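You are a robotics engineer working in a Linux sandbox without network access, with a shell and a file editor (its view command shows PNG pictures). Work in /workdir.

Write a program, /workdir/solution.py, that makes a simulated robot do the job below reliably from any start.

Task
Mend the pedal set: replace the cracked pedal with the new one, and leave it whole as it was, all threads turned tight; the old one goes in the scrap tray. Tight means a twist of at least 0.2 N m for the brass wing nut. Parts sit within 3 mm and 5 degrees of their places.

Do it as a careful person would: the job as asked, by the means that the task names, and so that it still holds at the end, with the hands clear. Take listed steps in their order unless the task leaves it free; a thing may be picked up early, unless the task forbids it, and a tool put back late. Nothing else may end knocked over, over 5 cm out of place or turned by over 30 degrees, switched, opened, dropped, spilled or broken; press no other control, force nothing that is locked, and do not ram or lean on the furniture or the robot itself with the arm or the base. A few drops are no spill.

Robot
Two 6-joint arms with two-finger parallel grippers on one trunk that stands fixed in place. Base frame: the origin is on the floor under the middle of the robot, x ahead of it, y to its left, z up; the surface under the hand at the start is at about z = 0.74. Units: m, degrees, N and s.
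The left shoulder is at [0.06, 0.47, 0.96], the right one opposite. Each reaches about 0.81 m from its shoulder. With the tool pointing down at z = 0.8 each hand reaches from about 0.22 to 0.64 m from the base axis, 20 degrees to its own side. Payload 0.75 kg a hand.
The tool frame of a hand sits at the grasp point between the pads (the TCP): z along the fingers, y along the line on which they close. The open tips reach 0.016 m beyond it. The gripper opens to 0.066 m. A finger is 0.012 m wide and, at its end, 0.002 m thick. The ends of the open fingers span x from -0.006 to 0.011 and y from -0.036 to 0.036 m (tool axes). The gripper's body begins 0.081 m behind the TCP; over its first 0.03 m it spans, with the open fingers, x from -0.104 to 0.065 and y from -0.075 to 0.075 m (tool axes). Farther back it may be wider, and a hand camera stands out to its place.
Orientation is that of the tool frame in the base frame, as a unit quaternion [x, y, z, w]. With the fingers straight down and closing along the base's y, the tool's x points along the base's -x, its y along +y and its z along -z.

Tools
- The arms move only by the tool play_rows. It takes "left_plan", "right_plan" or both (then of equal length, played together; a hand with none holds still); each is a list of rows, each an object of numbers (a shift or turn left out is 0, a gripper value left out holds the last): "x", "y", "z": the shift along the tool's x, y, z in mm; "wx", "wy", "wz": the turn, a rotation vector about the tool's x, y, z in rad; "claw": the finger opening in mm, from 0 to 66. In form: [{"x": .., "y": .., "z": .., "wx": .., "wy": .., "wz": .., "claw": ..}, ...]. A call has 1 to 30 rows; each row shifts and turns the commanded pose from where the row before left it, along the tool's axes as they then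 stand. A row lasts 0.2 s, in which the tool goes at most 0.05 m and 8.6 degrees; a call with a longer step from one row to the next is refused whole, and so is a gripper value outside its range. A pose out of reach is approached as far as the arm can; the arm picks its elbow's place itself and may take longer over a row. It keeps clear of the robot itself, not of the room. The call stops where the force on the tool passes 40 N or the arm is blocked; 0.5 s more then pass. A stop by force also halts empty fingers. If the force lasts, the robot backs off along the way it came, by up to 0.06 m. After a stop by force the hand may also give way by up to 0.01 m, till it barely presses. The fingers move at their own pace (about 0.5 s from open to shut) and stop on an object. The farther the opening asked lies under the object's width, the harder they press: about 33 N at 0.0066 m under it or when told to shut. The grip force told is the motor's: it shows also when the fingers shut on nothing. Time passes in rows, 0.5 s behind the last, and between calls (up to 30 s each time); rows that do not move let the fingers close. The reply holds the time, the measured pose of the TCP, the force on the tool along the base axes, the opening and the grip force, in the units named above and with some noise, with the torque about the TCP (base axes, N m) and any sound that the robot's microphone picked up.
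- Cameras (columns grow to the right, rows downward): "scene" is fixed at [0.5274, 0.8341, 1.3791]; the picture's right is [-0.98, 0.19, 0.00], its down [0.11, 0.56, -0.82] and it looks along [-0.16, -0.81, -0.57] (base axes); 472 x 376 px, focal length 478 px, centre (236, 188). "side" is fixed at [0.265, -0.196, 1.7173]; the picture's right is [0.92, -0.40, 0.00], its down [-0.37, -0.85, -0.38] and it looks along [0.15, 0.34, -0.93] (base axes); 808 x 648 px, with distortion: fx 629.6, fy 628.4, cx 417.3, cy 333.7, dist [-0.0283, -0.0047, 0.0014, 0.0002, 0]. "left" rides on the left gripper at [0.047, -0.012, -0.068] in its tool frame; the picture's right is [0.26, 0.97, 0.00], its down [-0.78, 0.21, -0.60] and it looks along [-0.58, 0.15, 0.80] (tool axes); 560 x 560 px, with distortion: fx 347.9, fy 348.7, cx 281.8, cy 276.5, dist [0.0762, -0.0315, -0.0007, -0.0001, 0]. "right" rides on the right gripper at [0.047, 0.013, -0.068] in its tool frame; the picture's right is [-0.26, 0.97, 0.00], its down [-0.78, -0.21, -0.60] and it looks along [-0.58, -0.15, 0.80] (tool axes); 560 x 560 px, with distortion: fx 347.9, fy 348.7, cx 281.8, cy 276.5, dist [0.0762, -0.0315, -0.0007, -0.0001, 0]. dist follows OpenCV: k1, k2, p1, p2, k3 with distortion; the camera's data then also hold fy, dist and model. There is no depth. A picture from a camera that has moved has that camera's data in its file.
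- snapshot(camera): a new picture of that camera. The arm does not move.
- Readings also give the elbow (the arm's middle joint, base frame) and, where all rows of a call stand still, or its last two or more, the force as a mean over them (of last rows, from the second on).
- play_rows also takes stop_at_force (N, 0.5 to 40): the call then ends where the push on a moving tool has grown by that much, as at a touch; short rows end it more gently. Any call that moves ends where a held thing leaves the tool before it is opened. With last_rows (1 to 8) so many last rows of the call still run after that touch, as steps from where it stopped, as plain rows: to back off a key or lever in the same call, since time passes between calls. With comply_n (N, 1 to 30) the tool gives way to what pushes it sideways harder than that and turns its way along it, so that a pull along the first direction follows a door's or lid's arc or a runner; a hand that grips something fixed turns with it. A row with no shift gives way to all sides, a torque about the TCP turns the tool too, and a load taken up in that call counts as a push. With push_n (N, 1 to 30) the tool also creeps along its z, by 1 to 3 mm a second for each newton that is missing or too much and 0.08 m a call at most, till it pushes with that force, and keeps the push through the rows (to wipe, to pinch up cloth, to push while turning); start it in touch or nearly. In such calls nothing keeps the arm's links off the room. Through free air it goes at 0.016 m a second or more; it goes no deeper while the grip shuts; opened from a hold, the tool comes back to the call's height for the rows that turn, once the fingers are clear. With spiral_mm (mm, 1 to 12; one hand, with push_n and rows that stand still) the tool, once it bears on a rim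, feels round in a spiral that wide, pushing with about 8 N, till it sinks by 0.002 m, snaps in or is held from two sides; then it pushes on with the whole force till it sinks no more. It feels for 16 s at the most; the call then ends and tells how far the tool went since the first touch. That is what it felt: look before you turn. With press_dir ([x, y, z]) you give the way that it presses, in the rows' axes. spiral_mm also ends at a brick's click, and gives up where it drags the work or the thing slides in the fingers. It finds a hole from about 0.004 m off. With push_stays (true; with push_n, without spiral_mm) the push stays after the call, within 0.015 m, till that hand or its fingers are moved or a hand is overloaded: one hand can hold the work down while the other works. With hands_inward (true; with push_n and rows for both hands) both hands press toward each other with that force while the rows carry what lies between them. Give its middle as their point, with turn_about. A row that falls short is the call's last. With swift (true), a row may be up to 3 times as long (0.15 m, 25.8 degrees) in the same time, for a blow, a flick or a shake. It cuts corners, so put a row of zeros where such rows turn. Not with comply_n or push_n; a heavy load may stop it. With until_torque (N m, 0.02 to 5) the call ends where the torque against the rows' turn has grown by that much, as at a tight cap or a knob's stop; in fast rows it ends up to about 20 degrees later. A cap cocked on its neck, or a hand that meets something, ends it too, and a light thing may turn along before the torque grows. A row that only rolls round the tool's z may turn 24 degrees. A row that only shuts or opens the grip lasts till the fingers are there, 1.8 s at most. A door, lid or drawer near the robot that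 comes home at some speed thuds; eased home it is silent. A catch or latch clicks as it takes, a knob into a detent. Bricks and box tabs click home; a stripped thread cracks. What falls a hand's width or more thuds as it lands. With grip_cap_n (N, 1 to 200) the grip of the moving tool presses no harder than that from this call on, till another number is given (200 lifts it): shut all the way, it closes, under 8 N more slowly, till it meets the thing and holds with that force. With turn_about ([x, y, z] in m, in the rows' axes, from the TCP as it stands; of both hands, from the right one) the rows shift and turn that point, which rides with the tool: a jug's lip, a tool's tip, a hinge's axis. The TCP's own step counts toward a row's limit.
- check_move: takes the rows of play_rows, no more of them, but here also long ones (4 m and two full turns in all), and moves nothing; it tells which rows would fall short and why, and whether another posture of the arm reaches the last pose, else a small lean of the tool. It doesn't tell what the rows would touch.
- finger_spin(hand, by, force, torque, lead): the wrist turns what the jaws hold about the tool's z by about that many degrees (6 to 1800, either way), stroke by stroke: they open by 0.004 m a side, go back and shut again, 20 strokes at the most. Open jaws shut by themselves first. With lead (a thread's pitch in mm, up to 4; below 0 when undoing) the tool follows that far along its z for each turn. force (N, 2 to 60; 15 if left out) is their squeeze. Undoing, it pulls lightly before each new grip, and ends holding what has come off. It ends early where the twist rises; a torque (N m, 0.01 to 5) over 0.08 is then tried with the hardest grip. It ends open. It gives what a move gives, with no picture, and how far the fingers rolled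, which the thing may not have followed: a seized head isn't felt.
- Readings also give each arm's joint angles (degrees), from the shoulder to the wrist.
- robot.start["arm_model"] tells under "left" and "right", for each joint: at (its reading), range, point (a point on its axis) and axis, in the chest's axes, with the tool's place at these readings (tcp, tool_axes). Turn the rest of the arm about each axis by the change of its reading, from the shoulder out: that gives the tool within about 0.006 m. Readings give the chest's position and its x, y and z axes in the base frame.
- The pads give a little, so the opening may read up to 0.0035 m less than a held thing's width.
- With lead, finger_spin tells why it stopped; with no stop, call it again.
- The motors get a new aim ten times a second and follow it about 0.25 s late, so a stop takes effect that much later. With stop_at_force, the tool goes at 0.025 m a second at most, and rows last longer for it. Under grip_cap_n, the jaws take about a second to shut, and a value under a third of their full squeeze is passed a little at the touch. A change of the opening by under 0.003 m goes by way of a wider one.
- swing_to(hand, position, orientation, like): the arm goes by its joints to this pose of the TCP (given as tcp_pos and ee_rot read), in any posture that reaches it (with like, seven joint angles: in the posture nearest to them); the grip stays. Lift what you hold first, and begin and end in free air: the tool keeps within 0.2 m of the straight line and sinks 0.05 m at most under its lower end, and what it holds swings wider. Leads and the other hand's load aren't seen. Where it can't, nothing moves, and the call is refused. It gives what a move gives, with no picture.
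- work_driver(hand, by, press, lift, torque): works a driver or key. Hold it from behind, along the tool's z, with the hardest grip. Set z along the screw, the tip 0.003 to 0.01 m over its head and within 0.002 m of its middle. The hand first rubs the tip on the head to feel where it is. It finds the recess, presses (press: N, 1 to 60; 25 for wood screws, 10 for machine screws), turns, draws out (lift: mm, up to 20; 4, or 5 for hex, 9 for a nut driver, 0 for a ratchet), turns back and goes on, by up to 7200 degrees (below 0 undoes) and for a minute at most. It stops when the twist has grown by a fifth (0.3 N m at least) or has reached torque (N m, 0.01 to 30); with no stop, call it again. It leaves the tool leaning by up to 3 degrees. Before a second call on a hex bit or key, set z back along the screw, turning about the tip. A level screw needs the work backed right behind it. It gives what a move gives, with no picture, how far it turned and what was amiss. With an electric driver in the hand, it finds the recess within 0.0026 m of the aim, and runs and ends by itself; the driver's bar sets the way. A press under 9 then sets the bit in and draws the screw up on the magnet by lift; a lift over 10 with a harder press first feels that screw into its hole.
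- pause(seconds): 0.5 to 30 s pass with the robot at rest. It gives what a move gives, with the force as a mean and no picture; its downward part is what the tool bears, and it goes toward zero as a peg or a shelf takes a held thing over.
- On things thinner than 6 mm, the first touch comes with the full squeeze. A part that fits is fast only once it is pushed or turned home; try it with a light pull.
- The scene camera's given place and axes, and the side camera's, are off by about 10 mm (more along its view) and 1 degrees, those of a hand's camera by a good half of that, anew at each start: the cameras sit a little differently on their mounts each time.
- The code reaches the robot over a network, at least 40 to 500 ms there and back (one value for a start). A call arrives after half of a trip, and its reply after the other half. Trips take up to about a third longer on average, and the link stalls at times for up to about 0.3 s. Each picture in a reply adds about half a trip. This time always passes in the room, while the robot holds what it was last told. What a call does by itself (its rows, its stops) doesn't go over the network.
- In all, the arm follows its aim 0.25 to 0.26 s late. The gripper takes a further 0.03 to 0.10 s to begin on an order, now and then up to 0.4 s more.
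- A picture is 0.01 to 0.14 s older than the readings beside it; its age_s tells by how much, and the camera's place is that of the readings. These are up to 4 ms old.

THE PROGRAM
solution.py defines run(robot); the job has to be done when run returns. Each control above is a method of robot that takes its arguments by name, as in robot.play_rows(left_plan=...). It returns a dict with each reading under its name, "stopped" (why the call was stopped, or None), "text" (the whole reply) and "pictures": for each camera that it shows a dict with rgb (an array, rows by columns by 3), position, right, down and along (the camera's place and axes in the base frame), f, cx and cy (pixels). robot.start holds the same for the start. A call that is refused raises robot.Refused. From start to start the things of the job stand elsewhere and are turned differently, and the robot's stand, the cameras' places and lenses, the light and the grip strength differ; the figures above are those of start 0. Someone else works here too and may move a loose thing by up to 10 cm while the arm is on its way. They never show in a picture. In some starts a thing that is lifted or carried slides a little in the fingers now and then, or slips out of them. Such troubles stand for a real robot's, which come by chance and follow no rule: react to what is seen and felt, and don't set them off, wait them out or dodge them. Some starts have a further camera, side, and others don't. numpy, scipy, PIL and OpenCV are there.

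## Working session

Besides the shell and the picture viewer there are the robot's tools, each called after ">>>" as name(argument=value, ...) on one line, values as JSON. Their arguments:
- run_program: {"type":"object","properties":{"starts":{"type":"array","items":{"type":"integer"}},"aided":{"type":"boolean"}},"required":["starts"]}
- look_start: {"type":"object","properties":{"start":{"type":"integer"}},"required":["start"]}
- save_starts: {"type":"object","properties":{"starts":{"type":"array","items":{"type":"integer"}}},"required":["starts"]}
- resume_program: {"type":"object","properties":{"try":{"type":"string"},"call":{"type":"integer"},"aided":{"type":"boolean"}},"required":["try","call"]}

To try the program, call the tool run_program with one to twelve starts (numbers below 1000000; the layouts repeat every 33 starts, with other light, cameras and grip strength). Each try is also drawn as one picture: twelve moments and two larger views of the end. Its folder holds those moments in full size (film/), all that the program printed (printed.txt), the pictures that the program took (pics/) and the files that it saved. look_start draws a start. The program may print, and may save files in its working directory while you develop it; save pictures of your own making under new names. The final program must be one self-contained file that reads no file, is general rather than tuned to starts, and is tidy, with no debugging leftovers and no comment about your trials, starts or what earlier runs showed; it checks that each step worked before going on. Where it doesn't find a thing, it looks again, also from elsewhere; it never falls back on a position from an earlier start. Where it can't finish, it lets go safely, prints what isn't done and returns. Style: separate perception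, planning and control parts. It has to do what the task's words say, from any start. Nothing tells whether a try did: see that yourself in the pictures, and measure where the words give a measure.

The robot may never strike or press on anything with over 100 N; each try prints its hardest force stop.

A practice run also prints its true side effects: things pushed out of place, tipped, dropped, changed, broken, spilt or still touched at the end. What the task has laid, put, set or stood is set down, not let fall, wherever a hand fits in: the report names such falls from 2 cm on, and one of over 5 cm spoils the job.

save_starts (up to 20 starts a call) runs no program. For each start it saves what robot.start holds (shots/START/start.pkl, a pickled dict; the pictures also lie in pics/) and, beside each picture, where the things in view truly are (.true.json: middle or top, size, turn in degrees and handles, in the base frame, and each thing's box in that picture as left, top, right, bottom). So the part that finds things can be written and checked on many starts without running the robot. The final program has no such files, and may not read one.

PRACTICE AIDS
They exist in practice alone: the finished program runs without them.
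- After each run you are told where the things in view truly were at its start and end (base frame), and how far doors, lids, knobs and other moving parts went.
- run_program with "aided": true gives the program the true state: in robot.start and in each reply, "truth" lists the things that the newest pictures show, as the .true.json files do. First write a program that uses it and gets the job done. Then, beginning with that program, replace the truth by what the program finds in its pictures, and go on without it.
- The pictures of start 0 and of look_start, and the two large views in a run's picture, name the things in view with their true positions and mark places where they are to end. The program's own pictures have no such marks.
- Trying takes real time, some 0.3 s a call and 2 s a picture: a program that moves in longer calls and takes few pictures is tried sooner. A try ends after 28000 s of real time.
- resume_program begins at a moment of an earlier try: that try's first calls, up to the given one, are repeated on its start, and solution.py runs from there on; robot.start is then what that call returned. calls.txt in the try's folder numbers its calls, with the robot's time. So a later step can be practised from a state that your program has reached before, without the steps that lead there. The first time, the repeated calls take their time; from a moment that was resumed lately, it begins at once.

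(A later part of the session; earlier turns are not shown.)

```bash
cd /workdir; ls; wc -l src/*.py; cat src/d_gone.py
```

```text
build.py
cfg.py
close.pkl
ctl.py
dev.py
devlib.py
dry.out
dry.py
dry2.out
dry2.py
dry3.py
dry3a.out
dry3b.out
e.py
e2.py
e3.py
ed.py
fall.py
final.py
final_v1.py
fing.py
fing2.py
fing3.py
fm.pkl
fr.npy
fr.py
g.npy
g1.pkl
g1.py
g2.pkl
g2.py
g3.py
g4.pkl
g4.py
geo.py
inhand.pkl
mk.sh
mk3.sh
mont.py
nom.pkl
p1.py
p2.py
p3.py
p4.py
p5.py
pics
reach.py
runs
shots
solution.py
src
src_bak3
src_bak4
src_bak5
src_bak6
src_bak7
start0
t1.py
t10.py
t11.py
t12.py
t13.py
t14.py
t15.py
t16.py
t17.py
t18.py
t19.py
t2.py
t20.py
t21.py
t22.py
t23.py
t24.py
t25.py
t26.py
t27.py
t28.py
t29.py
t3.py
t30.py
t31.py
t32.py
t33.py
t34.py
t35.py
t36.py
t37.py
t38.py
t39.py
t4.py
t40.py
t41.py
t42.py
t43.py
t44.py
t45.py
t46.py
t47.py
t48.py
t49.py
t5.py
t50.py
t51.py
t6.py
t7.py
t8.py
t9.py
tab.py
tr.sh
v
vc.py
vis.py
vl.py
vv.py
x28.py
xl.py
xlib.py
   143 src/a_geometry.py
   259 src/b_vision.py
   221 src/c_models.py
   352 src/d_finding.py
    96 src/d_gone.py
    81 src/e_hand_eye.py
    77 src/g_scene.py
   368 src/h_planning.py
   231 src/m_arm.py
   362 src/n_skills.py
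   133 src/o_fitting.py
   106 src/p_threads.py
   299 src/r_job.py
  2728 total
# ======================================================================================
# Perception: finding a part that has fallen, and may lie anyhow
# ======================================================================================


def edge_nearness(view, blur):
    """For each of six directions, how near each pixel is to an edge that faces that way."""
    log = np.log(view.image + 10)
    slope = np.stack([cv2.Sobel(log, -1, 1, 0), cv2.Sobel(log, -1, 0, 1)], -1) / 8
    maps = []
    for x, y in circle(1, 12)[:6]:
        across, along = (np.linalg.norm(slope @ way, axis=2) for way in ([x, y], [-y, x]))
        edge = (across > 0.065) & (along < 0.5 * across) & (view.free > 0)
        distance = cv2.distanceTransform((~edge).astype(np.uint8), cv2.DIST_L2, 3)
        maps.append(1 / (1 + (distance / blur) ** 2))
    return np.where(view.free > 0, maps - 0.7 * np.mean(maps, 0), 0.1).astype(np.float32)


def edge_scores(view, nearness, shape, pose, shifts):
    """How well the shape's outline lies on edges, for the pose moved by each of the shifts."""
    to_camera = inv(view.pose)
    points, _, normal, _ = shape.outline(view, to_camera @ pose, everywhere=True)
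    pick = slice(None, None, len(points) // 40 + 1)
    ways = np.round(np.arctan2(normal[pick, 1], normal[pick, 0]) / rad(30)).astype(int) % 6
    moved = apply(to_camera @ pose, points[pick]) + (shifts @ to_camera[:3, :3].T)[:, None]
    uv = np.clip(view.pixels(moved.astype(np.float32)), 0, len(view.free) - 1).astype(int)
    return nearness[ways, uv[..., 1], uv[..., 0]].sum(1) / max(len(ways), 1)


def brassiest(views, spots, count):
    """Those of the spots at which all the views show yellow, or a glint."""
    def brass(view):
        log = np.log(view.image + 10)
        yellow, glint = 4 * log @ [-1, 2, -1], 4 * log[..., 1] - 21
        like = np.maximum(yellow, glint).clip(0, 1) * (log[..., 1] > 4)
        like = np.where(view.free > 0, cv2.GaussianBlur(like, (0, 0), 6), 0.1)
        return sample(like.astype(np.float32), view.project(spots)).clip(0.02, 0.4)

    return spots[np.argsort(-np.prod([brass(view) for view in views], 0))[:count]]


def rolled(kind, angle):
    """The frame of a pedal or the bar after a roll about its length."""
    return shift(z=0.006) @ frame(rotation(angle * kind.grip[:3, 0])) @ shift(z=-0.006)


def attitudes(kind, yaw):
    """Ways in which a part may be turned after a fall."""
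    if kind is NUT:
        return [level(0, 0, 0, turn) @ frame(rotation([roll, 0, 0])) @ level(0, 0, 0, spin)
                for turn in rad(np.arange(0, 360, 15))
                for roll, spin in rad([(0, 0), (180, 0), (92, 14), (92, -14)])]
    random = np.random.default_rng(0)
    turns = random.normal(0, rad([8, 8, 14]), (600, 3)) * random.uniform(0, 2, (600, 3))
    rolls = [0] * 300 + [-80, 80] * 150 * (kind is not COVER)
    return [level(0, 0, 0, yaw + turn[2]) @ frame(rotation([*turn[:2], 0])) @ rolled(kind, roll)
            for turn, roll in zip(turns, rad(rolls))]


def track_freely(views, shape, guess, leeway=0.01, reaches=(16, 12, 8, 5, 3, 2)):
    """The pose of a thing at any slant that is within a few millimetres of the guess."""
    fit = refine(views, shape, lambda x, view: inv(view.pose) @ guess @ twist(x), np.zeros(6),
                 [leeway] * 3 + [leeway * 20] * 3, reaches)
    return guess @ twist(fit.x), fit


def find_fallen(views, kind, near, radius):
    """The pose of a part that lies within the radius of `near`, at any height, or None."""
    def best_of(poses):
        return max((track_freely(views, shape, pose) for pose in poses),
                   key=lambda found: found[1].share ** 2 * found[1].count)

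    shape, step = kind.shape.plain(), 0.004 if kind is NUT else 0.011
    corners = shape.corners.reshape(-1, 3)
    middle = (corners.min(0) + corners.max(0)) / 2
    centre = np.r_[apply(near, middle)[:2], BENCH]
    shifts = np.concatenate([plane_grid([-radius] * 2, [radius] * 2, step, z).reshape(-1, 3)
                             for z in np.arange(0.006, HANDLE_TOP + 0.015, step)])
    if kind is NUT:
        shifts = brassiest(views, centre + shifts, 2000) - centre
    maps, starts = [edge_nearness(view, 800 * step) for view in views], []
    for turn in attitudes(kind, yaw_of(near)):
        pose = shift(*centre) @ turn @ shift(*-middle)
        above = shifts[shifts[:, 2] + apply(pose, corners)[:, 2].min() > BENCH - step]
        if len(above):
            scores = sum(edge_scores(*pair, shape, pose, above) for pair in zip(views, maps))
            starts.append((scores.max(), shift(*above[scores.argmax()]) @ pose))
    starts = [pose for _, pose in sorted(starts, key=lambda start: -start[0])[:30]]
    starts += [seen.pose for view in views if (seen := find(view, kind, upright(near), radius))]
    pose, fit = best_of([near, *starts])
    if kind is not NUT:
        pose, fit = best_of(pose @ shift(*(x * kind.grip[:3, 0])) for x in 0.01 * np.arange(-5, 6))
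    if DEBUG: print('  fallen', pose[:3, 3] * 1e3, '%.0f %.0f' % tuple(np.degrees([yaw_of(pose), tilt_of(pose)])), '%.2f %d' % (fit.share, fit.count), np.array(fit.shares))
    return pose if fit.share > 0.62 and fit.count > 70 else None
```

```bash
cd /workdir; cat src/n_skills.py
```

```text
# ======================================================================================
# Control: looking, taking and laying down
# ======================================================================================

CARRY_HEIGHT = BENCH + STUD_TOP + 0.012


class Hands:
    """Both arms, and what they can do with any of the things."""

    def __init__(self, robot):
        self.scene = Scene()
        self.arms = {hand: Arm(robot, hand) for hand in ("left", "right")}
        self.calibrated = set()
        self.early_views = []           # kept until the two arms agree on where things are
        for hand, arm in self.arms.items():
            view = View(robot.start["pictures"][hand])
            view.joints, view.width = arm.joints, arm.width
            arm.mount = find_mount(hand, [view], arm.width)[0]
            arm.lens = arm.settle(view)

    def park(self, arm):
        T = downward([0.3, arm.chain.shoulder[1], 1.0])
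        if norm((T - arm.pose)[:3, 3]) > 0.03:
            arm.travel(T, BENCH + 0.19)

    def use(self, hand):
        """The arm, with the other one out of its way."""
        self.park(self.arms["left" if hand == "right" else "right"])
        return self.arms[hand]

    def look(self, arm, T=None):
        """A view, from T if that is given; it also tells how a held thing now sits."""
        if T is not None:
            arm.travel(T)
            if not arm.load and arm.width < OPEN - 0.003:
                arm.claw(OPEN)
        view = arm.look()
        view.front = self.scene.bench.front
        if arm.load:
            arm.held = find_held(view, self.scene.kind(arm.load), arm.held)
            hide(view, KINDS[arm.load].shape, view.tool @ arm.held)
        if self.early_views is None:
            self.scene.bench.note(view)
        else:
            self.early_views.append((arm, view))
        return view

    def seek(self, arm, name):
        """Find a thing that stands on the bench."""
        if not self.spot(arm, name):
            raise Stuck(f"the {name} is not to be found")
        return self.scene.poses[name]

    def spot(self, arm, name):
        """Look for a thing where it was, or else anywhere in the zone; True if found."""
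        kind, guess = self.scene.kind(name), self.scene.poses.get(name)
        jitter = STEADY if arm.hand in self.calibrated else SHAKY
        turn = rad(80) if guess is not None and name in ("housing", "cover") else np.pi
        if guess is None and (seen := find(arm.lens, kind, jitter=SHAKY)):
            guess = seen.pose
        patch = np.array(list(product((-0.13, 0.13), (-0.13, 0.0, 0.13), [0.0])))
        stations = sorted((np.array([0.45, y, BENCH]) for y in (-0.26, -0.03, 0.2)),
                          key=lambda p: abs(p[1] - (arm.chain.shoulder[1] / 2 if guess is None
                                                    else guess[1, 3])))
        aimed = guess is not None
        for _ in range(7):
            if not aimed and not stations:
                break
            points = (apply(guess, kind.shape.corners).reshape(-1, 3) if aimed
                      else stations.pop(0) + patch)
            distance = 0.17 if kind is NUT and aimed else 0.29
            seen = None
            for T in islice(overviews(arm, points, distance), 2):
                seen = find(self.look(arm, T), kind, guess, 0.13 if aimed else 0.25, turn, jitter,
                            self.scene.twins(name))
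                if seen:
                    break
            if DEBUG: print(' seek', name, aimed, seen and (seen.pose[:2, 3] * 1e3, '%.1f' % np.degrees(yaw_of(seen.pose)), '%.2f' % seen.whole))
            if seen and (seen.whole > 0.85 or aimed and norm((seen.pose - guess)[:2, 3]) < 0.02):
                self.scene.poses[name] = seen.pose
                self.scene.bench.claim(kind.shape, seen.pose)
                return True
            aimed, guess = seen is not None, seen.pose if seen else guess
        return False

    def search(self, arm, name, near):
        """Look round about a pose for a part that may lie anyhow and on anything; True if found."""
        def views_of(points, distance, count):
            views = [self.look(arm, T) for T in islice(overviews(arm, points, distance), count)]
            for view, twin in product(views, scene.twins(name)):
                hide(view, kind.shape, twin)
            return views

        scene, kind = self.scene, KINDS[name]
        patch = plane_grid((-0.1, -0.1), (0.11, 0.11), 0.1, BENCH + 0.03).reshape(-1, 3)
        views = views_of(patch + [*near[:2, 3], 0], 0.29, 3)
        pose = find_fallen(views, kind, near, 0.12) if views else None
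        if pose is not None and kind is NUT:
            views += views_of(apply(pose, kind.shape.corners).reshape(-1, 3), 0.17, 2)
            pose = find_fallen(views, kind, pose, 0.02)
        if pose is not None:
            scene.note_fallen(name, pose)
        return pose is not None

    def find_again(self, arm, name, last):
        """See where a part has come to lie that was last known to be at a pose."""
        scene = self.scene
        scene.forget(name)
        if self.search(arm, name, last):
            return
        scene.poses[name] = upright(last)
        if self.spot(arm, name):
            last = scene.poses[name]
            if KINDS[name] is not NUT or self.search(arm, name, last):
                return
        for aside in circle(0.15, 6):
            if self.search(self.use("left" if last[1, 3] + aside[1] > 0 else "right"), name,
                           shift(*aside) @ last):
                return
        raise Stuck(f"the {name} is not to be found")

    def locate(self, name):
        """Look anew where a loose part lies."""
        arm, last = self.use(HAND_FOR[name]), self.scene.poses[name]
        if lies_flat(last) and not self.spot(arm, name):
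            self.find_again(arm, name, last)

    def calibrate(self, arm, name):
        """Learn the camera's mount and the joints' offsets from views all round a thing."""
        kind = self.scene.kind(name)
        for count in (6, 7, 10, 10):
            guess = self.seek(arm, name)
            views = [self.look(arm, T)
                     for T in calibration_views(arm, apply(guess, [0, 0, 0.04]), count)]
            if len(views) < 4:
                break
            arm.mount = find_mount(arm.hand, views, arm.width)[0]
            result = find_offsets(arm.chain, arm.mount, arm.offsets,
                                  [arm.settle(view) for view in views], kind, guess)
            if result:
                arm.offsets, self.scene.poses[name] = result
                self.calibrated.add(arm.hand)
                return [arm.settle(view) for view in views]
        raise Stuck(f"the {arm.hand} hand's camera gives no steady view of the {name}")

    def agree(self, name, seen_by):
        """Let both arms see one thing, and set their first joints' offsets so that they agree.

        `seen_by` tells for each thing which hand has found it.
        """
        scene, arms = self.scene, self.arms
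        right, left, again = (self.seek(self.use(h), name) for h in ("right", "left", "right"))
        if DEBUG: print('  agree again %.1f' % (1e3 * apart(right, again)))
        if apart(right, again) > 0.008:
            raise Retry(f"the {name} was moved between two looks")
        scene.poses[name] = left
        turns = first_joint_offsets([arms["left"].chain, arms["right"].chain], [left, right])
        if turns is None:
            raise Retry(f"the hands do not agree where the {name} is")
        moves = {}
        for hand, turn in zip(("left", "right"), turns):
            before = arms[hand].pose
            arms[hand].offsets[0] += turn
            moves[hand] = arms[hand].pose @ inv(before)
        for thing, hand in {**seen_by, name: "left"}.items():
            scene.poses[thing] = moves[hand] @ scene.poses[thing]

    def map_bench(self):
        """Find the bench's front edge, and begin the map of the bench with the views so far."""
        scene, arm = self.scene, self.use("left")
        strip = np.array(list(product((0.2, 0.33), (0.0, 0.15, 0.3), [BENCH])))
        further = overviews(arm, strip, 0.29)
        while not (front := front_edge([arm.settle(view) for arm, view in self.early_views])):
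            if (T := next(further, None)) is None:
                raise Stuck("the edge of the bench is not to be found")
            self.look(arm, T)
        scene.bench = BenchMap(front)
        for shape, pose in scene.things():
            scene.bench.claim(shape, pose)
        for _, view in self.early_views:
            view.front = front
            scene.bench.note(view)
        self.early_views = None

    def sight(self, view, name, guess):
        """The exact pose of a thing in a close view, if it is about where it was, or None."""
        kind = self.scene.kind(name)
        if name == "housing":
            pose, fit = track([view], kind.shape, guess, (20, 12, 8, 5, 3, 2))
            if DEBUG: print('  track share %.2f n %d' % (fit.share, fit.count), fit.x * 1e3, fit.spread * 1e3)
            return pose if fit.share > 0.6 and fit.count > 30 else None
        if name in self.scene.holds or not lies_flat(guess):
            pose, fit = track_freely([view], kind.shape.plain(), guess, 0.001, (12, 8, 5, 3, 2))
            if DEBUG: print('  track freely %.2f n %d' % (fit.share, fit.count), fit.x * 1e3, fit.spread * 1e3)
            return pose if fit.share > 0.5 and fit.count > 20 else None
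        seen = find(view, kind, guess, 0.02, rad(12))
        if DEBUG and seen: print('  recheck', name, untwist(inv(guess) @ seen.pose)[[0, 1, 5]] * 1e3)
        leeway = 0.042 if kind is NUT else 0.012
        return seen.pose if seen and apart(seen.pose, guess) < leeway else None

    def still_there(self, arm, name):
        """Look from close by whether a thing rests where it was, and note its exact place."""
        scene = self.scene
        whole = "housing" if name in scene.seated else name
        for _ in range(3):
            view, guess = self.look(arm), scene.poses[whole]
            if (pose := self.sight(view, whole, guess)) is None:
                break
            scene.poses[whole] = pose
            if norm((pose - guess)[:2, 3]) < 0.0025:
                break
        if pose is None and whole != "housing" and (name in scene.holds or not lies_flat(guess)):
            raise Lost(arm, name, guess)
        if pose is None:
            hover, width = arm.pose, arm.width
            if not self.spot(arm, whole) or norm(
                    untwist(inv(guess) @ scene.poses[whole]) * [1, 1, 1, 0.1, 0.1, 0.1]) > 0.006:
                return False
            arm.claw(min(width, OPEN))
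            arm.travel(hover)
        return name == whole or KINDS[name] is not NUT or self.nut_as_known(arm, view, name)

    def nut_as_known(self, arm, view, name):
        """Note exactly how a nut sits on its stud; True if its wings point the way they did."""
        scene, guess = self.scene, self.scene.pose(name)
        pose = find_seated_nut(view, guess)
        if pose is None or norm((pose - scene.place(name))[:2, 3]) > 0.005:
            raise Lost(arm, name, guess)
        scene.askew[name] = inv(scene.place(name)) @ pose
        return abs(yaw_of(inv(guess) @ pose)) < rad(15)

    def reach_round(self, arm, name, grip):
        """Bring the open fingers round a thing."""
        if grip is None:
            raise Stuck(f"the {name} is out of reach")
        arm.claw(self.scene.kind(name).opening)
        arm.travel(raised(self.scene.pose(name) @ grip, HOVER))
        if not self.still_there(arm, name):
            raise Retry(f"the {name} was not where it had been")
        T = self.scene.pose(name) @ grip
        arm.go(raised(T, 0.022), within=0.0012)
        arm.strain[:] = 0
        arm.go(T, step=0.006)
        if not arm.stopped and arm.miss(T) < 0.008:
            arm.go(T, within=0.001, step=0.006)
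        if DEBUG: print('  reach', name, untwist(inv(T) @ arm.pose) * 1e3)
        if arm.stopped or arm.miss(T) > 0.004:
            arm.blocked += [T] * (name not in self.scene.seated)
            arm.relax()
            arm.go(raised(T, HOVER), step=0.02)
            raise Retry(f"the fingers do not get round the {name}")

    def pinch(self, arm, name):
        """Shut the fingers, and make sure that the thing is between them."""
        if arm.resistance(0) > 0.003:
            arm.relax()
        arm.claw(0)
        arm.strain[:] = 0
        if DEBUG > 1: print('  width', arm.width)
        if arm.stopped or abs(arm.width - self.scene.kind(name).width) > 0.003:
            self.let_go(arm, name)
            if name in self.scene.holds:
                raise Lost(arm, name, self.scene.poses[name])
            raise Retry(f"the fingers did not get the {name}")

    def grasp(self, arm, name, grip):
        self.reach_round(arm, name, grip)
        self.pinch(arm, name)
        held, wanted = inv(arm.pose) @ self.scene.pose(name), inv(grip)
        arm.held = shift(held[0, 3] - wanted[0, 3], 0, held[2, 3] - wanted[2, 3]) @ wanted
        if (KINDS[name] is not NUT and name not in self.scene.seated
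                and held_elsewhere(arm.look(), KINDS[name], arm.held)):
            self.let_go(arm, name)
            raise Retry(f"the {name} was moved as the fingers came")
        arm.load = name

    def let_go(self, arm, name):
        arm.claw(np.clip(arm.width + 0.012, self.scene.kind(name).opening, OPEN))
        arm.go(raised(arm.pose, HOVER), step=0.02)

    def lift(self, arm):
        """Lift what is held straight up, until it is above all else."""
        self.scene.forget(arm.load)
        arm.go(raised(arm.pose, CARRY_HEIGHT - arm.load_bottom), step=0.01)
        self.look(arm)
        self.ease_up(arm, CARRY_HEIGHT)

    def ease_up(self, arm, z):
        """Raise the held part by small steps and keep it level, so that it does not bind."""
        for _ in range(12):
            pose = arm.load_pose
            if arm.load_bottom > z - 0.007:
                return
            goal = level(*pose[:3, 3], yaw_of(pose)) if tilt_of(pose) < rad(12) else pose
            arm.bring(raised(goal, min(0.01, z - arm.load_bottom)), step=0.003)
            if DEBUG: print('   ease', (arm.load_pose - pose)[:3, 3] * 1e3, arm.force)
            if arm.resistance(0) > 0.012:
                arm.relax()
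            self.look(arm)
        name = arm.load
        arm.relax()
        self.let_go(arm, name)
        raise Stuck(f"the {name} has jammed")

    def carry(self, arm, pose):
        """Bring the held thing to a pose, high enough on the way."""
        T, points = pose @ inv(arm.held), apply(arm.held, KINDS[arm.load].shape.points)
        hang = max(-(points @ arm.chain.forward(q + arm.offsets)[2, :3]).min()
                   for q in arm.path(T, 0.04))
        arm.travel(T, CARRY_HEIGHT + hang, 0.018)

    def lay(self, arm, pose):
        name = arm.load
        self.carry(arm, raised(pose, 0.03))
        self.look(arm)
        arm.bring(raised(pose, 0.008), within=0.0015, step=0.01)
        arm.bring(raised(pose, -0.0005), step=0.003)
        if arm.load_pose[2, 3] - pose[2, 3] > 0.002:
            arm.bring(raised(pose, -0.0005), step=0.003)
        if DEBUG: print('  lay', name, untwist(inv(pose) @ arm.load_pose) * 1e3, arm.force)
        self.scene.poses[name] = pose
        self.let_go(arm, name)

    def move(self, arm, name, grip, goal):
        self.grasp(arm, name, grip)
        self.lift(arm)
        self.lay(arm, goal)

    def slide(self, arm, name, grip, route, within=0.004):
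        """Slide a thing over the bench along a route that begins where it lies."""
        def holding(pose):
            T = pose @ inv(arm.held)
            return raised(T, arm.pose[2, 3] - T[2, 3])

        self.grasp(arm, name, grip)
        off = inv(route[0]) @ self.scene.poses[name]
        way = [pose @ blend(off, np.eye(4), k / len(route)) for k, pose in enumerate(route[1:], 2)]
        for part in np.array_split(way, (len(way) + 1) // 2):
            arm.go_by([holding(pose) for pose in part], step=0.008)
            if DEBUG > 1: print('   slide', untwist(inv(part[-1]) @ arm.load_pose) * 1e3, arm.force, np.degrees(arm.strain), arm.width)
        square, back = arm.held, unit((route[-2] - route[-1])[:3, 3])
        for sweeps_left in range(4, -1, -1) if name == "housing" else ():
            arm.held = inv(arm.pose) @ find_dragged(arm.look(), HOUSING, arm.load_pose)
            if DEBUG: print('  slid', name, untwist(inv(route[-1]) @ arm.load_pose) * 1e3, arm.force, arm.width, arm.resistance(0))
            if (apart(arm.load_pose, route[-1]) < within or not sweeps_left
                    or abs(yaw_of(inv(square) @ arm.held)) > rad(6)):
                break
            run_up = 0.75 * RUN_IN + 2 * min(arm.resistance(0), 0.02)
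            end = holding(route[-1])
            arm.go_by([shift(*(run_up * back)) @ end, end], step=0.008)
        self.scene.poses[name] = upright(arm.load_pose)
        arm.relax()
        self.let_go(arm, name)

    def withdraw(self, arm):
        """Draw back a hand that has lost its part."""
        arm.relax()
        arm.claw(np.clip(arm.width, 0.012, OPEN))
        arm.go(raised(arm.pose, HOVER), step=0.02)
```

```bash
cd /workdir; cat src/r_job.py
```

```text
# ======================================================================================
# The job
# ======================================================================================


class Job:
    def __init__(self, robot):
        self.hands = Hands(robot)
        self.scene = self.hands.scene
        self.home = self.work = None
        self.spots = {}

    def steps(self):
        """What is to be done, in order: each step in words, as a method and its arguments."""
        nuts = ("left nut", "right nut")
        return [("find the things", self.survey),
                ("draw the pedal set and the new pedal within reach", self.arrange),
                ("find room for the parts", self.choose_spots),
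                *((f"take off the {name}", self.take_off, name)
                  for name in (*nuts, "cover", "bar")),
                ("put the cracked pedal in the scrap tray", self.scrap_pedal),
                *((f"put in the {name}", self.put_in, name)
                  for name in ("new pedal", "bar", "cover")),
                *((f"screw on the {name}", self.fasten, name) for name in nuts),
                ("slide the pedal set back to where it stood", self.restore)]

    def attempt(self, step, *arguments):
        """Do a step, and where it goes wrong in a way that can be mended, look and do it again."""
        for _ in range(8):
            try:
                return step(*arguments)
            except Retry as trouble:
                reason = str(trouble)
                print(f"again: {reason}")
                self.scene.holds.clear()
                if isinstance(trouble, Lost):
                    if DEBUG: self.lost = (trouble.arm, trouble.name, trouble.last); checkpoint(trouble.arm.robot, self, 'drop%d' % trouble.arm.robot.n)
                    self.hands.withdraw(trouble.arm)
                    self.hands.spot(trouble.arm, "housing")
                    self.hands.find_again(trouble.arm, trouble.name, trouble.last)
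        raise Stuck(reason)

    def survey(self):
        """Find the things, and learn from them how the cameras and the joints truly sit."""
        hands, scene = self.hands, self.scene
        views = hands.calibrate(hands.use("left"), "housing")
        scene.poses["housing"] = right_way_round(views, scene.poses["housing"])
        dull = [slot for view in views for slot in dull_slots(view, scene.poses["housing"])]
        if len(dull) > 2 and SLOT not in dull:
            raise Stuck("the new pedal is not a spare for the cracked one")
        hands.calibrate(hands.use("right"), "tray")
        hands.seek(hands.use("right"), "new pedal")
        shared = min(("new pedal", "housing"), key=lambda name: abs(scene.poses[name][1, 3]))
        seen_by = {"housing": "left", "tray": "right", "new pedal": "right"}
        self.attempt(hands.agree, shared, seen_by)
        hands.map_bench()
        self.home, self.work = scene.poses["housing"], work_pose(scene, hands.arms["right"])
        if DEBUG: print(' front', scene.bench.front, 'work', self.work[:2, 3] * 1e3)

    def route_to(self, goal):
        """The best way for the housing, past the new pedal where that lies, and its least gap."""
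        scene, pedal = self.scene, self.scene.poses.get("new pedal")
        plan = (scene.bench, scene.poses["housing"], goal)
        if pedal is None or not lies_flat(pedal):
            return best_route(*plan, scene.things("housing"))
        return best_route(*plan, scene.things("housing", "new pedal"), [(PEDAL.shape, pedal)])

    def move_housing(self, goal, within):
        """Slide the closed housing to the goal by the cover's handle."""
        hands, scene = self.hands, self.scene
        for _ in range(3):
            start = scene.poses["housing"]
            if apart(start, goal) < within:
                return
            route, _ = self.route_to(goal)
            stations = [(pose, []) for pose in (start, route[len(route) // 2], route[-4], goal)]
            choices = list(grips(HOUSING, (0, -10, 10, -20, 20), (0, -8, 8)))
            for hand, arm in hands.arms.items():
                if (grip := choose_grip(arm, HOUSING, choices, stations)[1]) is not None:
                    break
            else:
                raise Stuck("the housing is out of reach")
            if DEBUG: print(' route gap', self.route_to(goal)[1], len(route), hand)
            hands.slide(hands.use(hand), "housing", grip, route, 0.8 * within)
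            hands.still_there(arm, "housing")
            if DEBUG: print(' housing off', untwist(inv(goal) @ scene.poses["housing"]) * 1e3)
        if apart(scene.poses["housing"], goal) > 0.012:
            raise Retry("the housing has not got to its place")

    def usual_grip(self, name, pose, others, clearance=0.003):
        """The grip by which a part's own hand can bring it from a pose to its place, or None."""
        kind = KINDS[name]
        choices = nut_grips(ON) if kind is NUT else grips(kind, flip_cost=3 * (kind is PEDAL))
        stations = [(pose, others)] + [(self.work @ self.scene.seat(name), [])] * (kind is not NUT)
        return choose_grip(self.hands.arms[HAND_FOR[name]], kind, choices, stations, clearance)[1]

    def fetch(self, name, route=()):
        """Get a loose part to lie where it is easy to take, off the housing's route; True if so."""
        hands, scene, kind = self.hands, self.scene, KINDS[name]
        swept = [(scene.kind("housing").shape, pose) for pose in route]
        spots = [self.spots[name][0] @ turn for turn in (np.eye(4), HALF_TURN)
                 if name in self.spots]
        for _ in range(7):
            if name not in scene.seated:
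                hands.locate(name)
            if name in scene.seated:
                return True
            pose, later = scene.poses[name], scene.things(name) + swept
            room = scene.bench.distance_from(swept)[scene.bench.footprint([(kind.shape, pose)]) > 0]
            if (lies_flat(pose) and room.min(initial=1) > 0.007
                    and self.usual_grip(name, pose, later) is not None):
                return True
            if tilt_of(pose) < rad(15 if kind is NUT else 45):
                plan = plan_lift(scene, hands.arms, name, spots,
                                 lambda goal: self.usual_grip(name, goal, later, 0.005) is not None)
                if plan:
                    if DEBUG: print(' lift', plan[0], untwist(inv(kind.grip) @ plan[1]), plan[2][:2, 3], np.degrees(yaw_of(plan[2])))
                    hands.move(hands.use(plan[0]), name, *plan[1:])
                    continue
            planner = plan_righting if kind is NUT else plan_toppling
            overturned = kind is NUT or tilt_of(pose) > rad(45)
            if overturned and (plan := planner(scene, hands.arms, name)):
                hand, scene.holds[name], grip, goal = plan
                if DEBUG: print(' righting', hand, plan[1] is WINGS, np.degrees([tilt_of(pose), tilt_of(goal), tilt_of(pose @ grip), tilt_of(goal @ grip)]), goal[:3, 3] * 1e3)
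                hands.move(hands.use(hand), name, grip, goal)
                scene.holds.clear()
                hands.find_again(hands.arms[hand], name, goal)
            elif lies_flat(pose) and (plan := plan_slide(scene, hands.arms, name)):
                if DEBUG: print(' draw', plan[0], untwist(inv(kind.grip) @ plan[1]), plan[2][-1][:2, 3], np.degrees(yaw_of(plan[2][-1])))
                hands.slide(hands.use(plan[0]), name, *plan[1:])
            else:
                break
        return False

    def arrange(self):
        """Bring the new pedal and the housing to where the hands work best."""
        hands, scene = self.hands, self.scene
        route, _ = best_route(scene.bench, scene.poses["housing"], self.work,
                              scene.things("housing", "new pedal"))
        if not self.fetch("new pedal", route) and self.route_to(self.work)[1] < 0.003:
            raise Stuck("the new pedal is in the way and out of reach")
        self.move_housing(self.work, 0.006)
        hands.calibrate(hands.use("right"), "housing")
        if not self.fetch("new pedal", [scene.poses["housing"]]):
            raise Stuck("the new pedal is out of reach")

    def choose_spots(self):
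        """Choose where on the bench the parts wait."""
        hands, scene = self.hands, self.scene
        left = hands.use("left")
        patch = np.array(list(product((0.28, 0.45, 0.6), (0.12, 0.24, 0.36), [BENCH])))
        for T in islice(overviews(left, patch, 0.3), 2):
            hands.look(left, T)
        hands.seek(left, "housing")
        pedal = scene.poses["new pedal"]
        grip = self.usual_grip("new pedal", pedal, scene.things("new pedal"), 0.001)
        fingers = [] if grip is None else [apply(pedal @ grip, hand_points(PEDAL.opening))]
        for clearance in (0.011, 0.005):
            self.spots = plan_spots(scene, hands.arms, ("cover", "bar", "left nut", "right nut"),
                                    scene.things(), fingers, clearance)
            if self.spots:
                if DEBUG: print(' spots', clearance, [(n, s[0][:2, 3], round(np.degrees(yaw_of(s[0])))) for n, s in self.spots.items()])
                return
        raise Stuck("there is no room for the parts")

    def set_aside(self, arm):
        """Lay the held part on its spot, the way round that suits the hand."""
        spot, grip = self.spots[arm.load]
        if abs(yaw_of(inv(arm.held @ grip))) > np.pi / 2 and KINDS[arm.load] is not COVER:
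            spot = spot @ HALF_TURN
        self.hands.lay(arm, spot)

    def take_off(self, name):
        """Take a part off the housing, or from where it fell, and lay it on its spot."""
        hands, scene = self.hands, self.scene
        spot, grip = self.spots[name]
        if name not in scene.seated:
            self.make_ready(name)
        arm = hands.use(HAND_FOR[name])
        if name not in scene.seated:
            if norm((scene.poses[name] - spot)[:2, 3]) < 0.006:
                return
            hands.grasp(arm, name, self.usual_grip(name, scene.poses[name], scene.things(name)))
        elif KINDS[name] is NUT:
            unscrew(hands, arm, name)
        else:
            hands.grasp(arm, name, grip)
        hands.lift(arm)
        self.set_aside(arm)

    def scrap_plan(self, name):
        """The grip that takes a pedal from where it is into the tray, and its pose there."""
        scene, plans = self.scene, []
        others = [] if name in scene.seated else scene.things(name, "tray")
        for yaw in (np.pi / 2, -np.pi / 2):
            inside = scene.poses["tray"] @ level(0, 0, TRAY_FLOOR, yaw) @ shift(-0.0065, 0.03)
            stations = [(scene.pose(name), others), (inside, scene.things(name, "tray"))]
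            choices = grips(PEDAL, (0, -10, 10, -20, 20), flip_cost=1)
            plans.append((*choose_grip(self.hands.arms["right"], PEDAL, choices, stations), inside))
        return min(plans, key=lambda plan: plan[0])[1:]

    def scrap_pedal(self):
        hands, scene, name = self.hands, self.scene, "old pedal"
        arm = hands.use("right")
        tray = hands.seek(arm, "tray")
        hands.seek(arm, "housing")
        if name not in scene.seated:
            hands.locate(name)
            if self.scrap_plan(name)[0] is None:
                if scene.in_tray(name):
                    return
                self.make_ready(name)
        grip, inside = self.scrap_plan(name)
        if grip is None:
            raise Stuck("the tray is out of reach")
        hands.grasp(hands.use("right"), name, grip)
        hands.lift(arm)
        hands.carry(arm, at_height(inside, CARRY_HEIGHT - BENCH))
        if not is_below(hands.look(arm), TRAY, tray):
            self.put_back(arm)
            raise Retry("the tray was not where it had been")
        hands.lay(arm, inside)
        if apart(hands.seek(arm, "tray"), tray) > 0.008:
            hands.find_again(arm, name, inside)
            if not scene.in_tray(name):
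                raise Retry(f"the {name} is not in the tray")

    def put_back(self, arm):
        name = arm.load
        if not insert(self.hands, arm, np.eye(4)):
            raise Stuck(f"the {name} does not go in")
        self.hands.let_go(arm, name)

    def make_ready(self, name):
        if not self.fetch(name):
            raise Stuck(f"the {name} cannot be taken from where it lies")

    def put_in(self, name):
        """Take a part from the bench and seat it in the housing."""
        hands, scene = self.hands, self.scene
        if name not in scene.seated:
            hands.seek(hands.use(HAND_FOR[name]), "housing")
            self.make_ready(name)
        if name in scene.seated:
            return
        arm, pose = hands.use(HAND_FOR[name]), scene.poses[name]
        hands.grasp(arm, name, self.usual_grip(name, pose, scene.things(name)))
        hands.lift(arm)
        start = thread_start(arm, scene.place(name)) if KINDS[name] is NUT else np.eye(4)
        if not insert(hands, arm, start):
            hands.lay(arm, pose)
            raise Retry(f"the {name} does not go in")
        hands.let_go(arm, name)
        if KINDS[name] is PEDAL and not in_bearing(hands, arm, name):
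            raise Lost(arm, name, scene.place(name))

    def fasten(self, name):
        self.put_in(name)
        screw_on(self.hands, self.hands.use(HAND_FOR[name]), name)
        if (self.scene.pose(name) - self.scene.place(name))[2, 3] > THREAD / 2:
            self.take_off(name)
            raise Retry(f"the {name} was tight before it was down")

    def restore(self):
        self.hands.seek(self.hands.use("left"), "housing")
        self.move_housing(self.home, 0.0022)

    def clear_hands(self):
        """Set down what is still held, let go, and draw both hands back."""
        hands, scene = self.hands, self.scene
        for arm in hands.arms.values():
            if arm.load not in (None, "housing"):
                try:
                    hands.lift(arm)
                    pose = upright(arm.load_pose)
                    hands.lay(arm, next(places(scene.bench, arm, KINDS[arm.load], scene.things(),
                                               pose, yaw_of(pose) + SQUARE_YAWS), pose))
                except Lost as trouble:
                    print(f"Besides, {trouble}.")
            arm.load = None
            arm.relax()
            arm.claw(min(arm.width + 0.015, OPEN))
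            hands.park(arm)


def run(robot):
    job = Job(robot)
    steps = job.steps()
    try:
        while steps:
            job.attempt(*steps[0][1:])
            steps.pop(0)
    except Exception as trouble:        # whatever stops the job, the hands must still let go
        print(f"Stopped: {trouble}. Not done: {'; '.join(step[0] for step in steps)}.")
    job.clear_hands()
    if not steps:
        print("The pedal set is mended, and the cracked pedal is in the scrap tray.")
```

```bash
cd /workdir; cat src/g_scene.py; cat src/m_arm.py
```

```text
# ======================================================================================
# Perception: what is known of the scene
# ======================================================================================

KINDS = {"housing": HOUSING, "tray": TRAY, "cover": COVER, "bar": BAR, "left nut": NUT,
         "right nut": NUT, "old pedal": PEDAL, "new pedal": PEDAL}


class Scene:
    """Where the things lie, and which parts are in the housing."""

    def __init__(self):
        self.bench = BenchMap()
        self.poses = {}
        self.seated = {"left nut", "right nut", "cover", "bar", "old pedal"}
        self.askew = {}                 # a seated part's frame in that of its place
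        self.holds = {}                 # for a part that is to be held in another way than usual

    def seat(self, name):
        """The place of a part in the housing's frame."""
        if KINDS[name] is PEDAL:
            return shift(SLOT, 0, PEDAL_SEAT)
        return {"left nut": shift(-STUD_X, PIVOT_Y, COVER_TOP),
                "right nut": shift(STUD_X, PIVOT_Y, COVER_TOP),
                "cover": shift(0, 0, RIM_TOP), "bar": shift(0, PIVOT_Y, BAR_SEAT)}[name]

    def place(self, name):
        return self.poses["housing"] @ self.seat(name)

    def pose(self, name):
        if name in self.seated:
            return self.place(name) @ self.askew.get(name, np.eye(4))
        return self.poses[name]

    def twins(self, name):
        """The poses of the things that look like this one."""
        poses = [self.pose(other) for other in {*self.poses, *self.seated}
                 if other != name and KINDS[other] is KINDS[name]]
        if KINDS[name] is PEDAL:
            poses += [self.poses["housing"] @ shift(x, 0, PEDAL_SEAT) for x in SLOTS if x != SLOT]
        return poses

    def forget(self, name):
        self.poses.pop(name, None)
        self.askew.pop(name, None)
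        self.seated.discard(name)

    def note_fallen(self, name, pose):
        """Note that a part lies flat on the bench, back in its place, or in some other way."""
        self.forget(name)
        off, kind = inv(self.place(name)) @ pose, KINDS[name]
        if kind is NUT and norm(off[:2, 3]) < 0.003 and tilt_of(off) < rad(12):
            self.seated.add(name)
            self.askew[name] = level(0, 0, np.clip(off[2, 3], 0, THREAD), yaw_of(off))
        elif (norm(off[:3, 3]) < 0.003 and tilt_of(off) < rad(2)
              and abs(wrap(yaw_of(off), kind.period)) < rad(4)):
            self.seated.add(name)
        else:
            self.poses[name] = upright(pose) if lies_flat(pose) else pose
            self.bench.claim(kind.shape, pose)

    def in_tray(self, name):
        points = apply(inv(self.poses["tray"]) @ self.pose(name), KINDS[name].shape.points)
        return (abs(points[:, :2]) < TRAY.shape.solids[0][1, :2] + 0.002).all()

    def kind(self, name):
        if name != "housing":
            return self.holds.get(name, KINDS[name])
        empty = None if self.seated & {"old pedal", "new pedal"} else SLOT
        return replace(HOUSING, shape=housing_shape("cover" in self.seated, "bar" in self.seated,
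                                                    empty))

    def things(self, *but):
        return [(self.kind(name).shape, pose) for name, pose in self.poses.items()
                if name not in but]


# ======================================================================================
# Control: one arm
# ======================================================================================

ROW_KEYS = ("x", "y", "z", "wx", "wy", "wz")


class Stuck(Exception):
    """The job cannot go on."""


class Retry(Exception):
    """A step went wrong in a way that a new look and a new try may mend."""


class Lost(Retry):
    """A part has slipped out of the arm's fingers or off its place, somewhere near `last`."""

    def __init__(self, arm, name, last):
        super().__init__(f"the {name} is not where it should be")
        self.arm, self.name, self.last = arm, name, last


class Arm:
    """Knows where its tool truly is, and allows for the sag and friction of its soft joints."""

    def __init__(self, robot, hand):
        self.robot, self.hand = robot, hand
        chest = frame(np.array(robot.start["chest axes"]).T, robot.start["chest position"])
        self.chain = Chain(robot.start["arm_model"][hand], chest)
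        self.offsets = np.zeros(6)
        self.mount = camera_mount(hand)
        self.slack = np.zeros(6)        # the joints' aims beyond their sag, within friction's play
        self.strain = np.zeros(6)       # and beyond that, where the tool is held back
        self.picture_shifts = []
        self.blocked = []               # poses that the tool has failed to get to
        self.lens = None
        self.load = None                # the name of the thing in the fingers
        self.held = np.eye(4)           # and its frame in tool axes
        self.take(robot.start)

    def take(self, reply):
        def told(name):
            return reply[f"{self.hand}_{name}"]

        self.read = frame(Rotation.from_quat(told("ee_rot")).as_matrix(), told("tcp_pos"))
        self.joints = self.chain.inverse(self.read, rad(told("joint angles"))[Chain.JOINTS])
        self.width = told("gripper_width")
        self.torque = np.array(told("wrist_torque"))
        if DEBUG: self.force = np.array(told("force"))
        self.stopped = reply.get("stopped")
        if self.stopped:
            self.slack[:] = self.strain[:] = 0

    @property
    def pose(self):
        return self.chain.forward(self.joints + self.offsets)

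    @property
    def load_pose(self):
        return self.pose @ self.held

    @property
    def load_bottom(self):
        return apply(self.load_pose, KINDS[self.load].shape.points)[:, 2].min()

    def play(self, rows, **options):
        before = self.width
        self.take(self.robot.play_rows(**{self.hand + "_plan": rows}, **options))
        if self.load and self.width < max(min(KINDS[self.load].width, before) - 0.005, 0.005):
            name, self.load = self.load, None
            raise Lost(self, name, self.load_pose)

    def claw(self, width):
        self.load = None
        self.play([{"claw": 1000 * width}])

    def look(self):
        view = View(self.robot.snapshot(camera=self.hand)["pictures"][self.hand])
        told = view.pose @ inv(camera_mount(self.hand))
        self.picture_shifts.append(told[:3, 3] - self.read[:3, 3])
        told[:3, 3] -= np.median(self.picture_shifts, 0)
        view.joints = self.chain.inverse(told, self.joints)
        view.width = self.width
        return self.settle(view)

    def settle(self, view):
        """Give the view the camera's pose as best known, and leave the fingers out of it."""
        view.tool = self.chain.forward(view.joints + self.offsets)
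        view.mount, view.pose = self.mount, view.tool @ self.mount
        view.clear()
        hide_fingers(view, self.mount, view.width)
        return view

    def solve(self, T):
        """The joint readings at which the tool truly is at T."""
        seed = self.joints + self.offsets
        turned = self.chain.forward(seed)
        z = T[:3, 2]
        lean = rotation(np.cross(turned[:3, 2], z) / max(0.5, np.sqrt((1 + turned[:3, 2] @ z) / 2)))
        q = self.chain.inverse(frame(lean @ turned[:3, :3], T[:3, 3]), seed)
        q = self.chain.inverse(T, self.chain.roll_to(q, T)) - self.offsets
        q[5] = wrap(q[5])
        return q

    def margin(self, T):
        """How far the pose is from being out of reach, or from where the wrist flips over.

        0.01 m counts as much as 5 degrees.
        """
        if self.chain.stretch(T) > 0:
            return -self.chain.stretch(T)
        q = self.solve(T)
        low, high = self.chain.limits.T
        room = min(*(q - low), *(high - q), q[4] * np.cos(q[3]) - rad(8))
        return min(-self.chain.stretch(T), room * 0.01 / rad(5))

    def path(self, T, step, joints=None):
        """Joint readings along the straight way to T; the last joint turns evenly."""
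        joints = self.joints if joints is None else joints
        q, way = joints + self.offsets, []
        start, T = self.chain.forward(q), self.chain.within_reach(T)
        goal = self.solve(T)
        swing = np.arccos(np.clip(start[:3, 2] @ T[:3, 2], -1, 1))
        roll = goal[5] - joints[5]
        turn = np.hypot(abs(roll) + abs(goal[0] - joints[0]), swing)
        count = int(max(norm(T[:3, 3] - start[:3, 3]) / step, turn / rad(6.5))) + 1
        for t in np.arange(1, count) / count:
            now = self.chain.forward(q)
            z = unit(start[:3, 2] + t * (T[:3, 2] - start[:3, 2]))
            there = frame(rotation(np.cross(now[:3, 2], z)) @ now[:3, :3],
                          start[:3, 3] + t * (T[:3, 3] - start[:3, 3]))
            q = self.chain.inverse(self.chain.within_reach(there), q)
            q[5] = joints[5] + self.offsets[5] + t * roll
            way.append(q - self.offsets)
        return way + [goal]

    def lag(self, q):
        """How far the joints' aims lie from their readings at rest: middle and half range."""
        arm = norm((apply(self.chain.forward(q), [0, 0, -0.15]) - self.chain.shoulder)[:2])
        return (rad([0, -2.3 * arm, -0.55, 0, 0, 0]),
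                rad([0.27, 1.5 * arm, 0.43, 0.18, 0.13, 0.4]))

    def follow(self, way, lead=1.0):
        """Play a list of joint readings; `lead` is the share of the friction's play taken up."""
        while way and not self.play_part(way[:24], lead):
            way = way[24:]

    def play_part(self, way, lead):
        q, before, slack = self.joints, self.joints, self.slack.copy()
        aims = [q + self.lag(q)[0] + slack]
        for goal in way:
            sag, band = self.lag(goal)
            push = np.clip((goal - q) / rad(0.12), -1, 1)
            slack = np.clip(slack + lead * (push * band - abs(push) * slack), -band, band)
            q = goal
            aims.append(q + sag + slack)
        if self.play_aims(np.array(aims) + self.strain):
            return True
        ahead, moved = slack + q - self.joints, self.joints - before
        seen = np.clip(ahead, -band, band)
        sure = 0.7 * np.clip((abs(moved) - rad(0.15)) / rad(0.3), 0, 1)
        self.slack = seen + sure * (np.where(slack * moved > 0, np.sign(moved) * band, seen) - seen)
        self.strain += ahead - self.slack
        return False

    def play_aims(self, aims):
        """Move the joints' aims from the first of the list through the rest; True if stopped."""
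        poses, rows = [self.chain.forward(q) for q in aims], []
        for last, aim in zip(poses, poses[1:]):
            move = untwist(inv(last) @ aim)
            parts = int(max(norm(move[:3]) / 0.049, norm(move[3:]) / rad(8.4))) + 1
            for k in range(parts):
                part = untwist(inv(blend(last, aim, k / parts)) @ blend(last, aim, (k + 1) / parts))
                rows.append(dict(zip(ROW_KEYS, map(float, np.r_[1000 * part[:3], part[3:]]))))
        for k in range(0, len(rows), 30):
            self.play(rows[k:k + 30])
            if self.stopped:
                return True
        return False

    def relax(self):
        """Take back what the aims have run ahead since the strain was last set to zero."""
        rest = self.joints + self.lag(self.joints)[0]
        self.play_aims(np.linspace(rest + self.slack + self.strain, rest, 4))
        self.slack[:] = self.strain[:] = 0

    def miss(self, T):
        error = untwist(inv(self.pose) @ T)
        return max(norm(error[:3]), 0.06 * norm(error[3:]))

    def resistance(self, since):
        """How much farther the aim has run ahead of the tool than when the strain was `since`."""
        return norm(self.chain.forward(self.joints, True)[1][:3] @ (self.strain - since))

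    def go(self, T, within=None, step=0.03):
        """Go straight to T, and with `within` correct until that near or held back."""
        self.follow(self.path(T, step))
        strain = self.strain.copy()
        for _ in range(5 if within else 0):
            if self.stopped or self.miss(T) < within or self.resistance(strain) > 0.005:
                break
            self.follow(self.path(T, step), lead=0.7)

    def bring(self, pose, within=None, step=0.03):
        """The same for the thing in the fingers."""
        self.go(pose @ inv(self.held), within, step)

    def go_by(self, poses, step=0.03):
        way = [self.joints]
        for T in poses:
            way += self.path(T, step, way[-1])
        self.follow(way[1:])

    def travel(self, T, height=CLEAR_HEIGHT + FINGER_TIP, step=0.04):
        """Go to T; where it is not straight above or below, no lower than `height` on the way."""
        now = self.pose
        if norm((T - now)[:2, 3]) < 0.012 and norm(rotvec(now[:3, :3].T @ T[:3, :3])) < rad(6):
            return self.go(T, step=step)
        height = max(height, *(CLEAR_HEIGHT + end[2, 3] - lowest_of_body(end) for end in (now, T)))
        first = [raised(now, height - now[2, 3])] if now[2, 3] < height - 0.003 else []
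        last = [raised(T, height - T[2, 3])] if T[2, 3] < height - 0.003 else []
        self.go_by(first + last + [T], step)

    def roll(self, angle):
        """Turn the last joint alone, about the tool's z."""
        count = int(abs(angle) / rad(22)) + 1
        self.play([{"wz": angle / count}] * count)
        self.slack[5] = self.lag(self.joints)[1][5] * np.sign(angle) * self.chain.roll_sense
```

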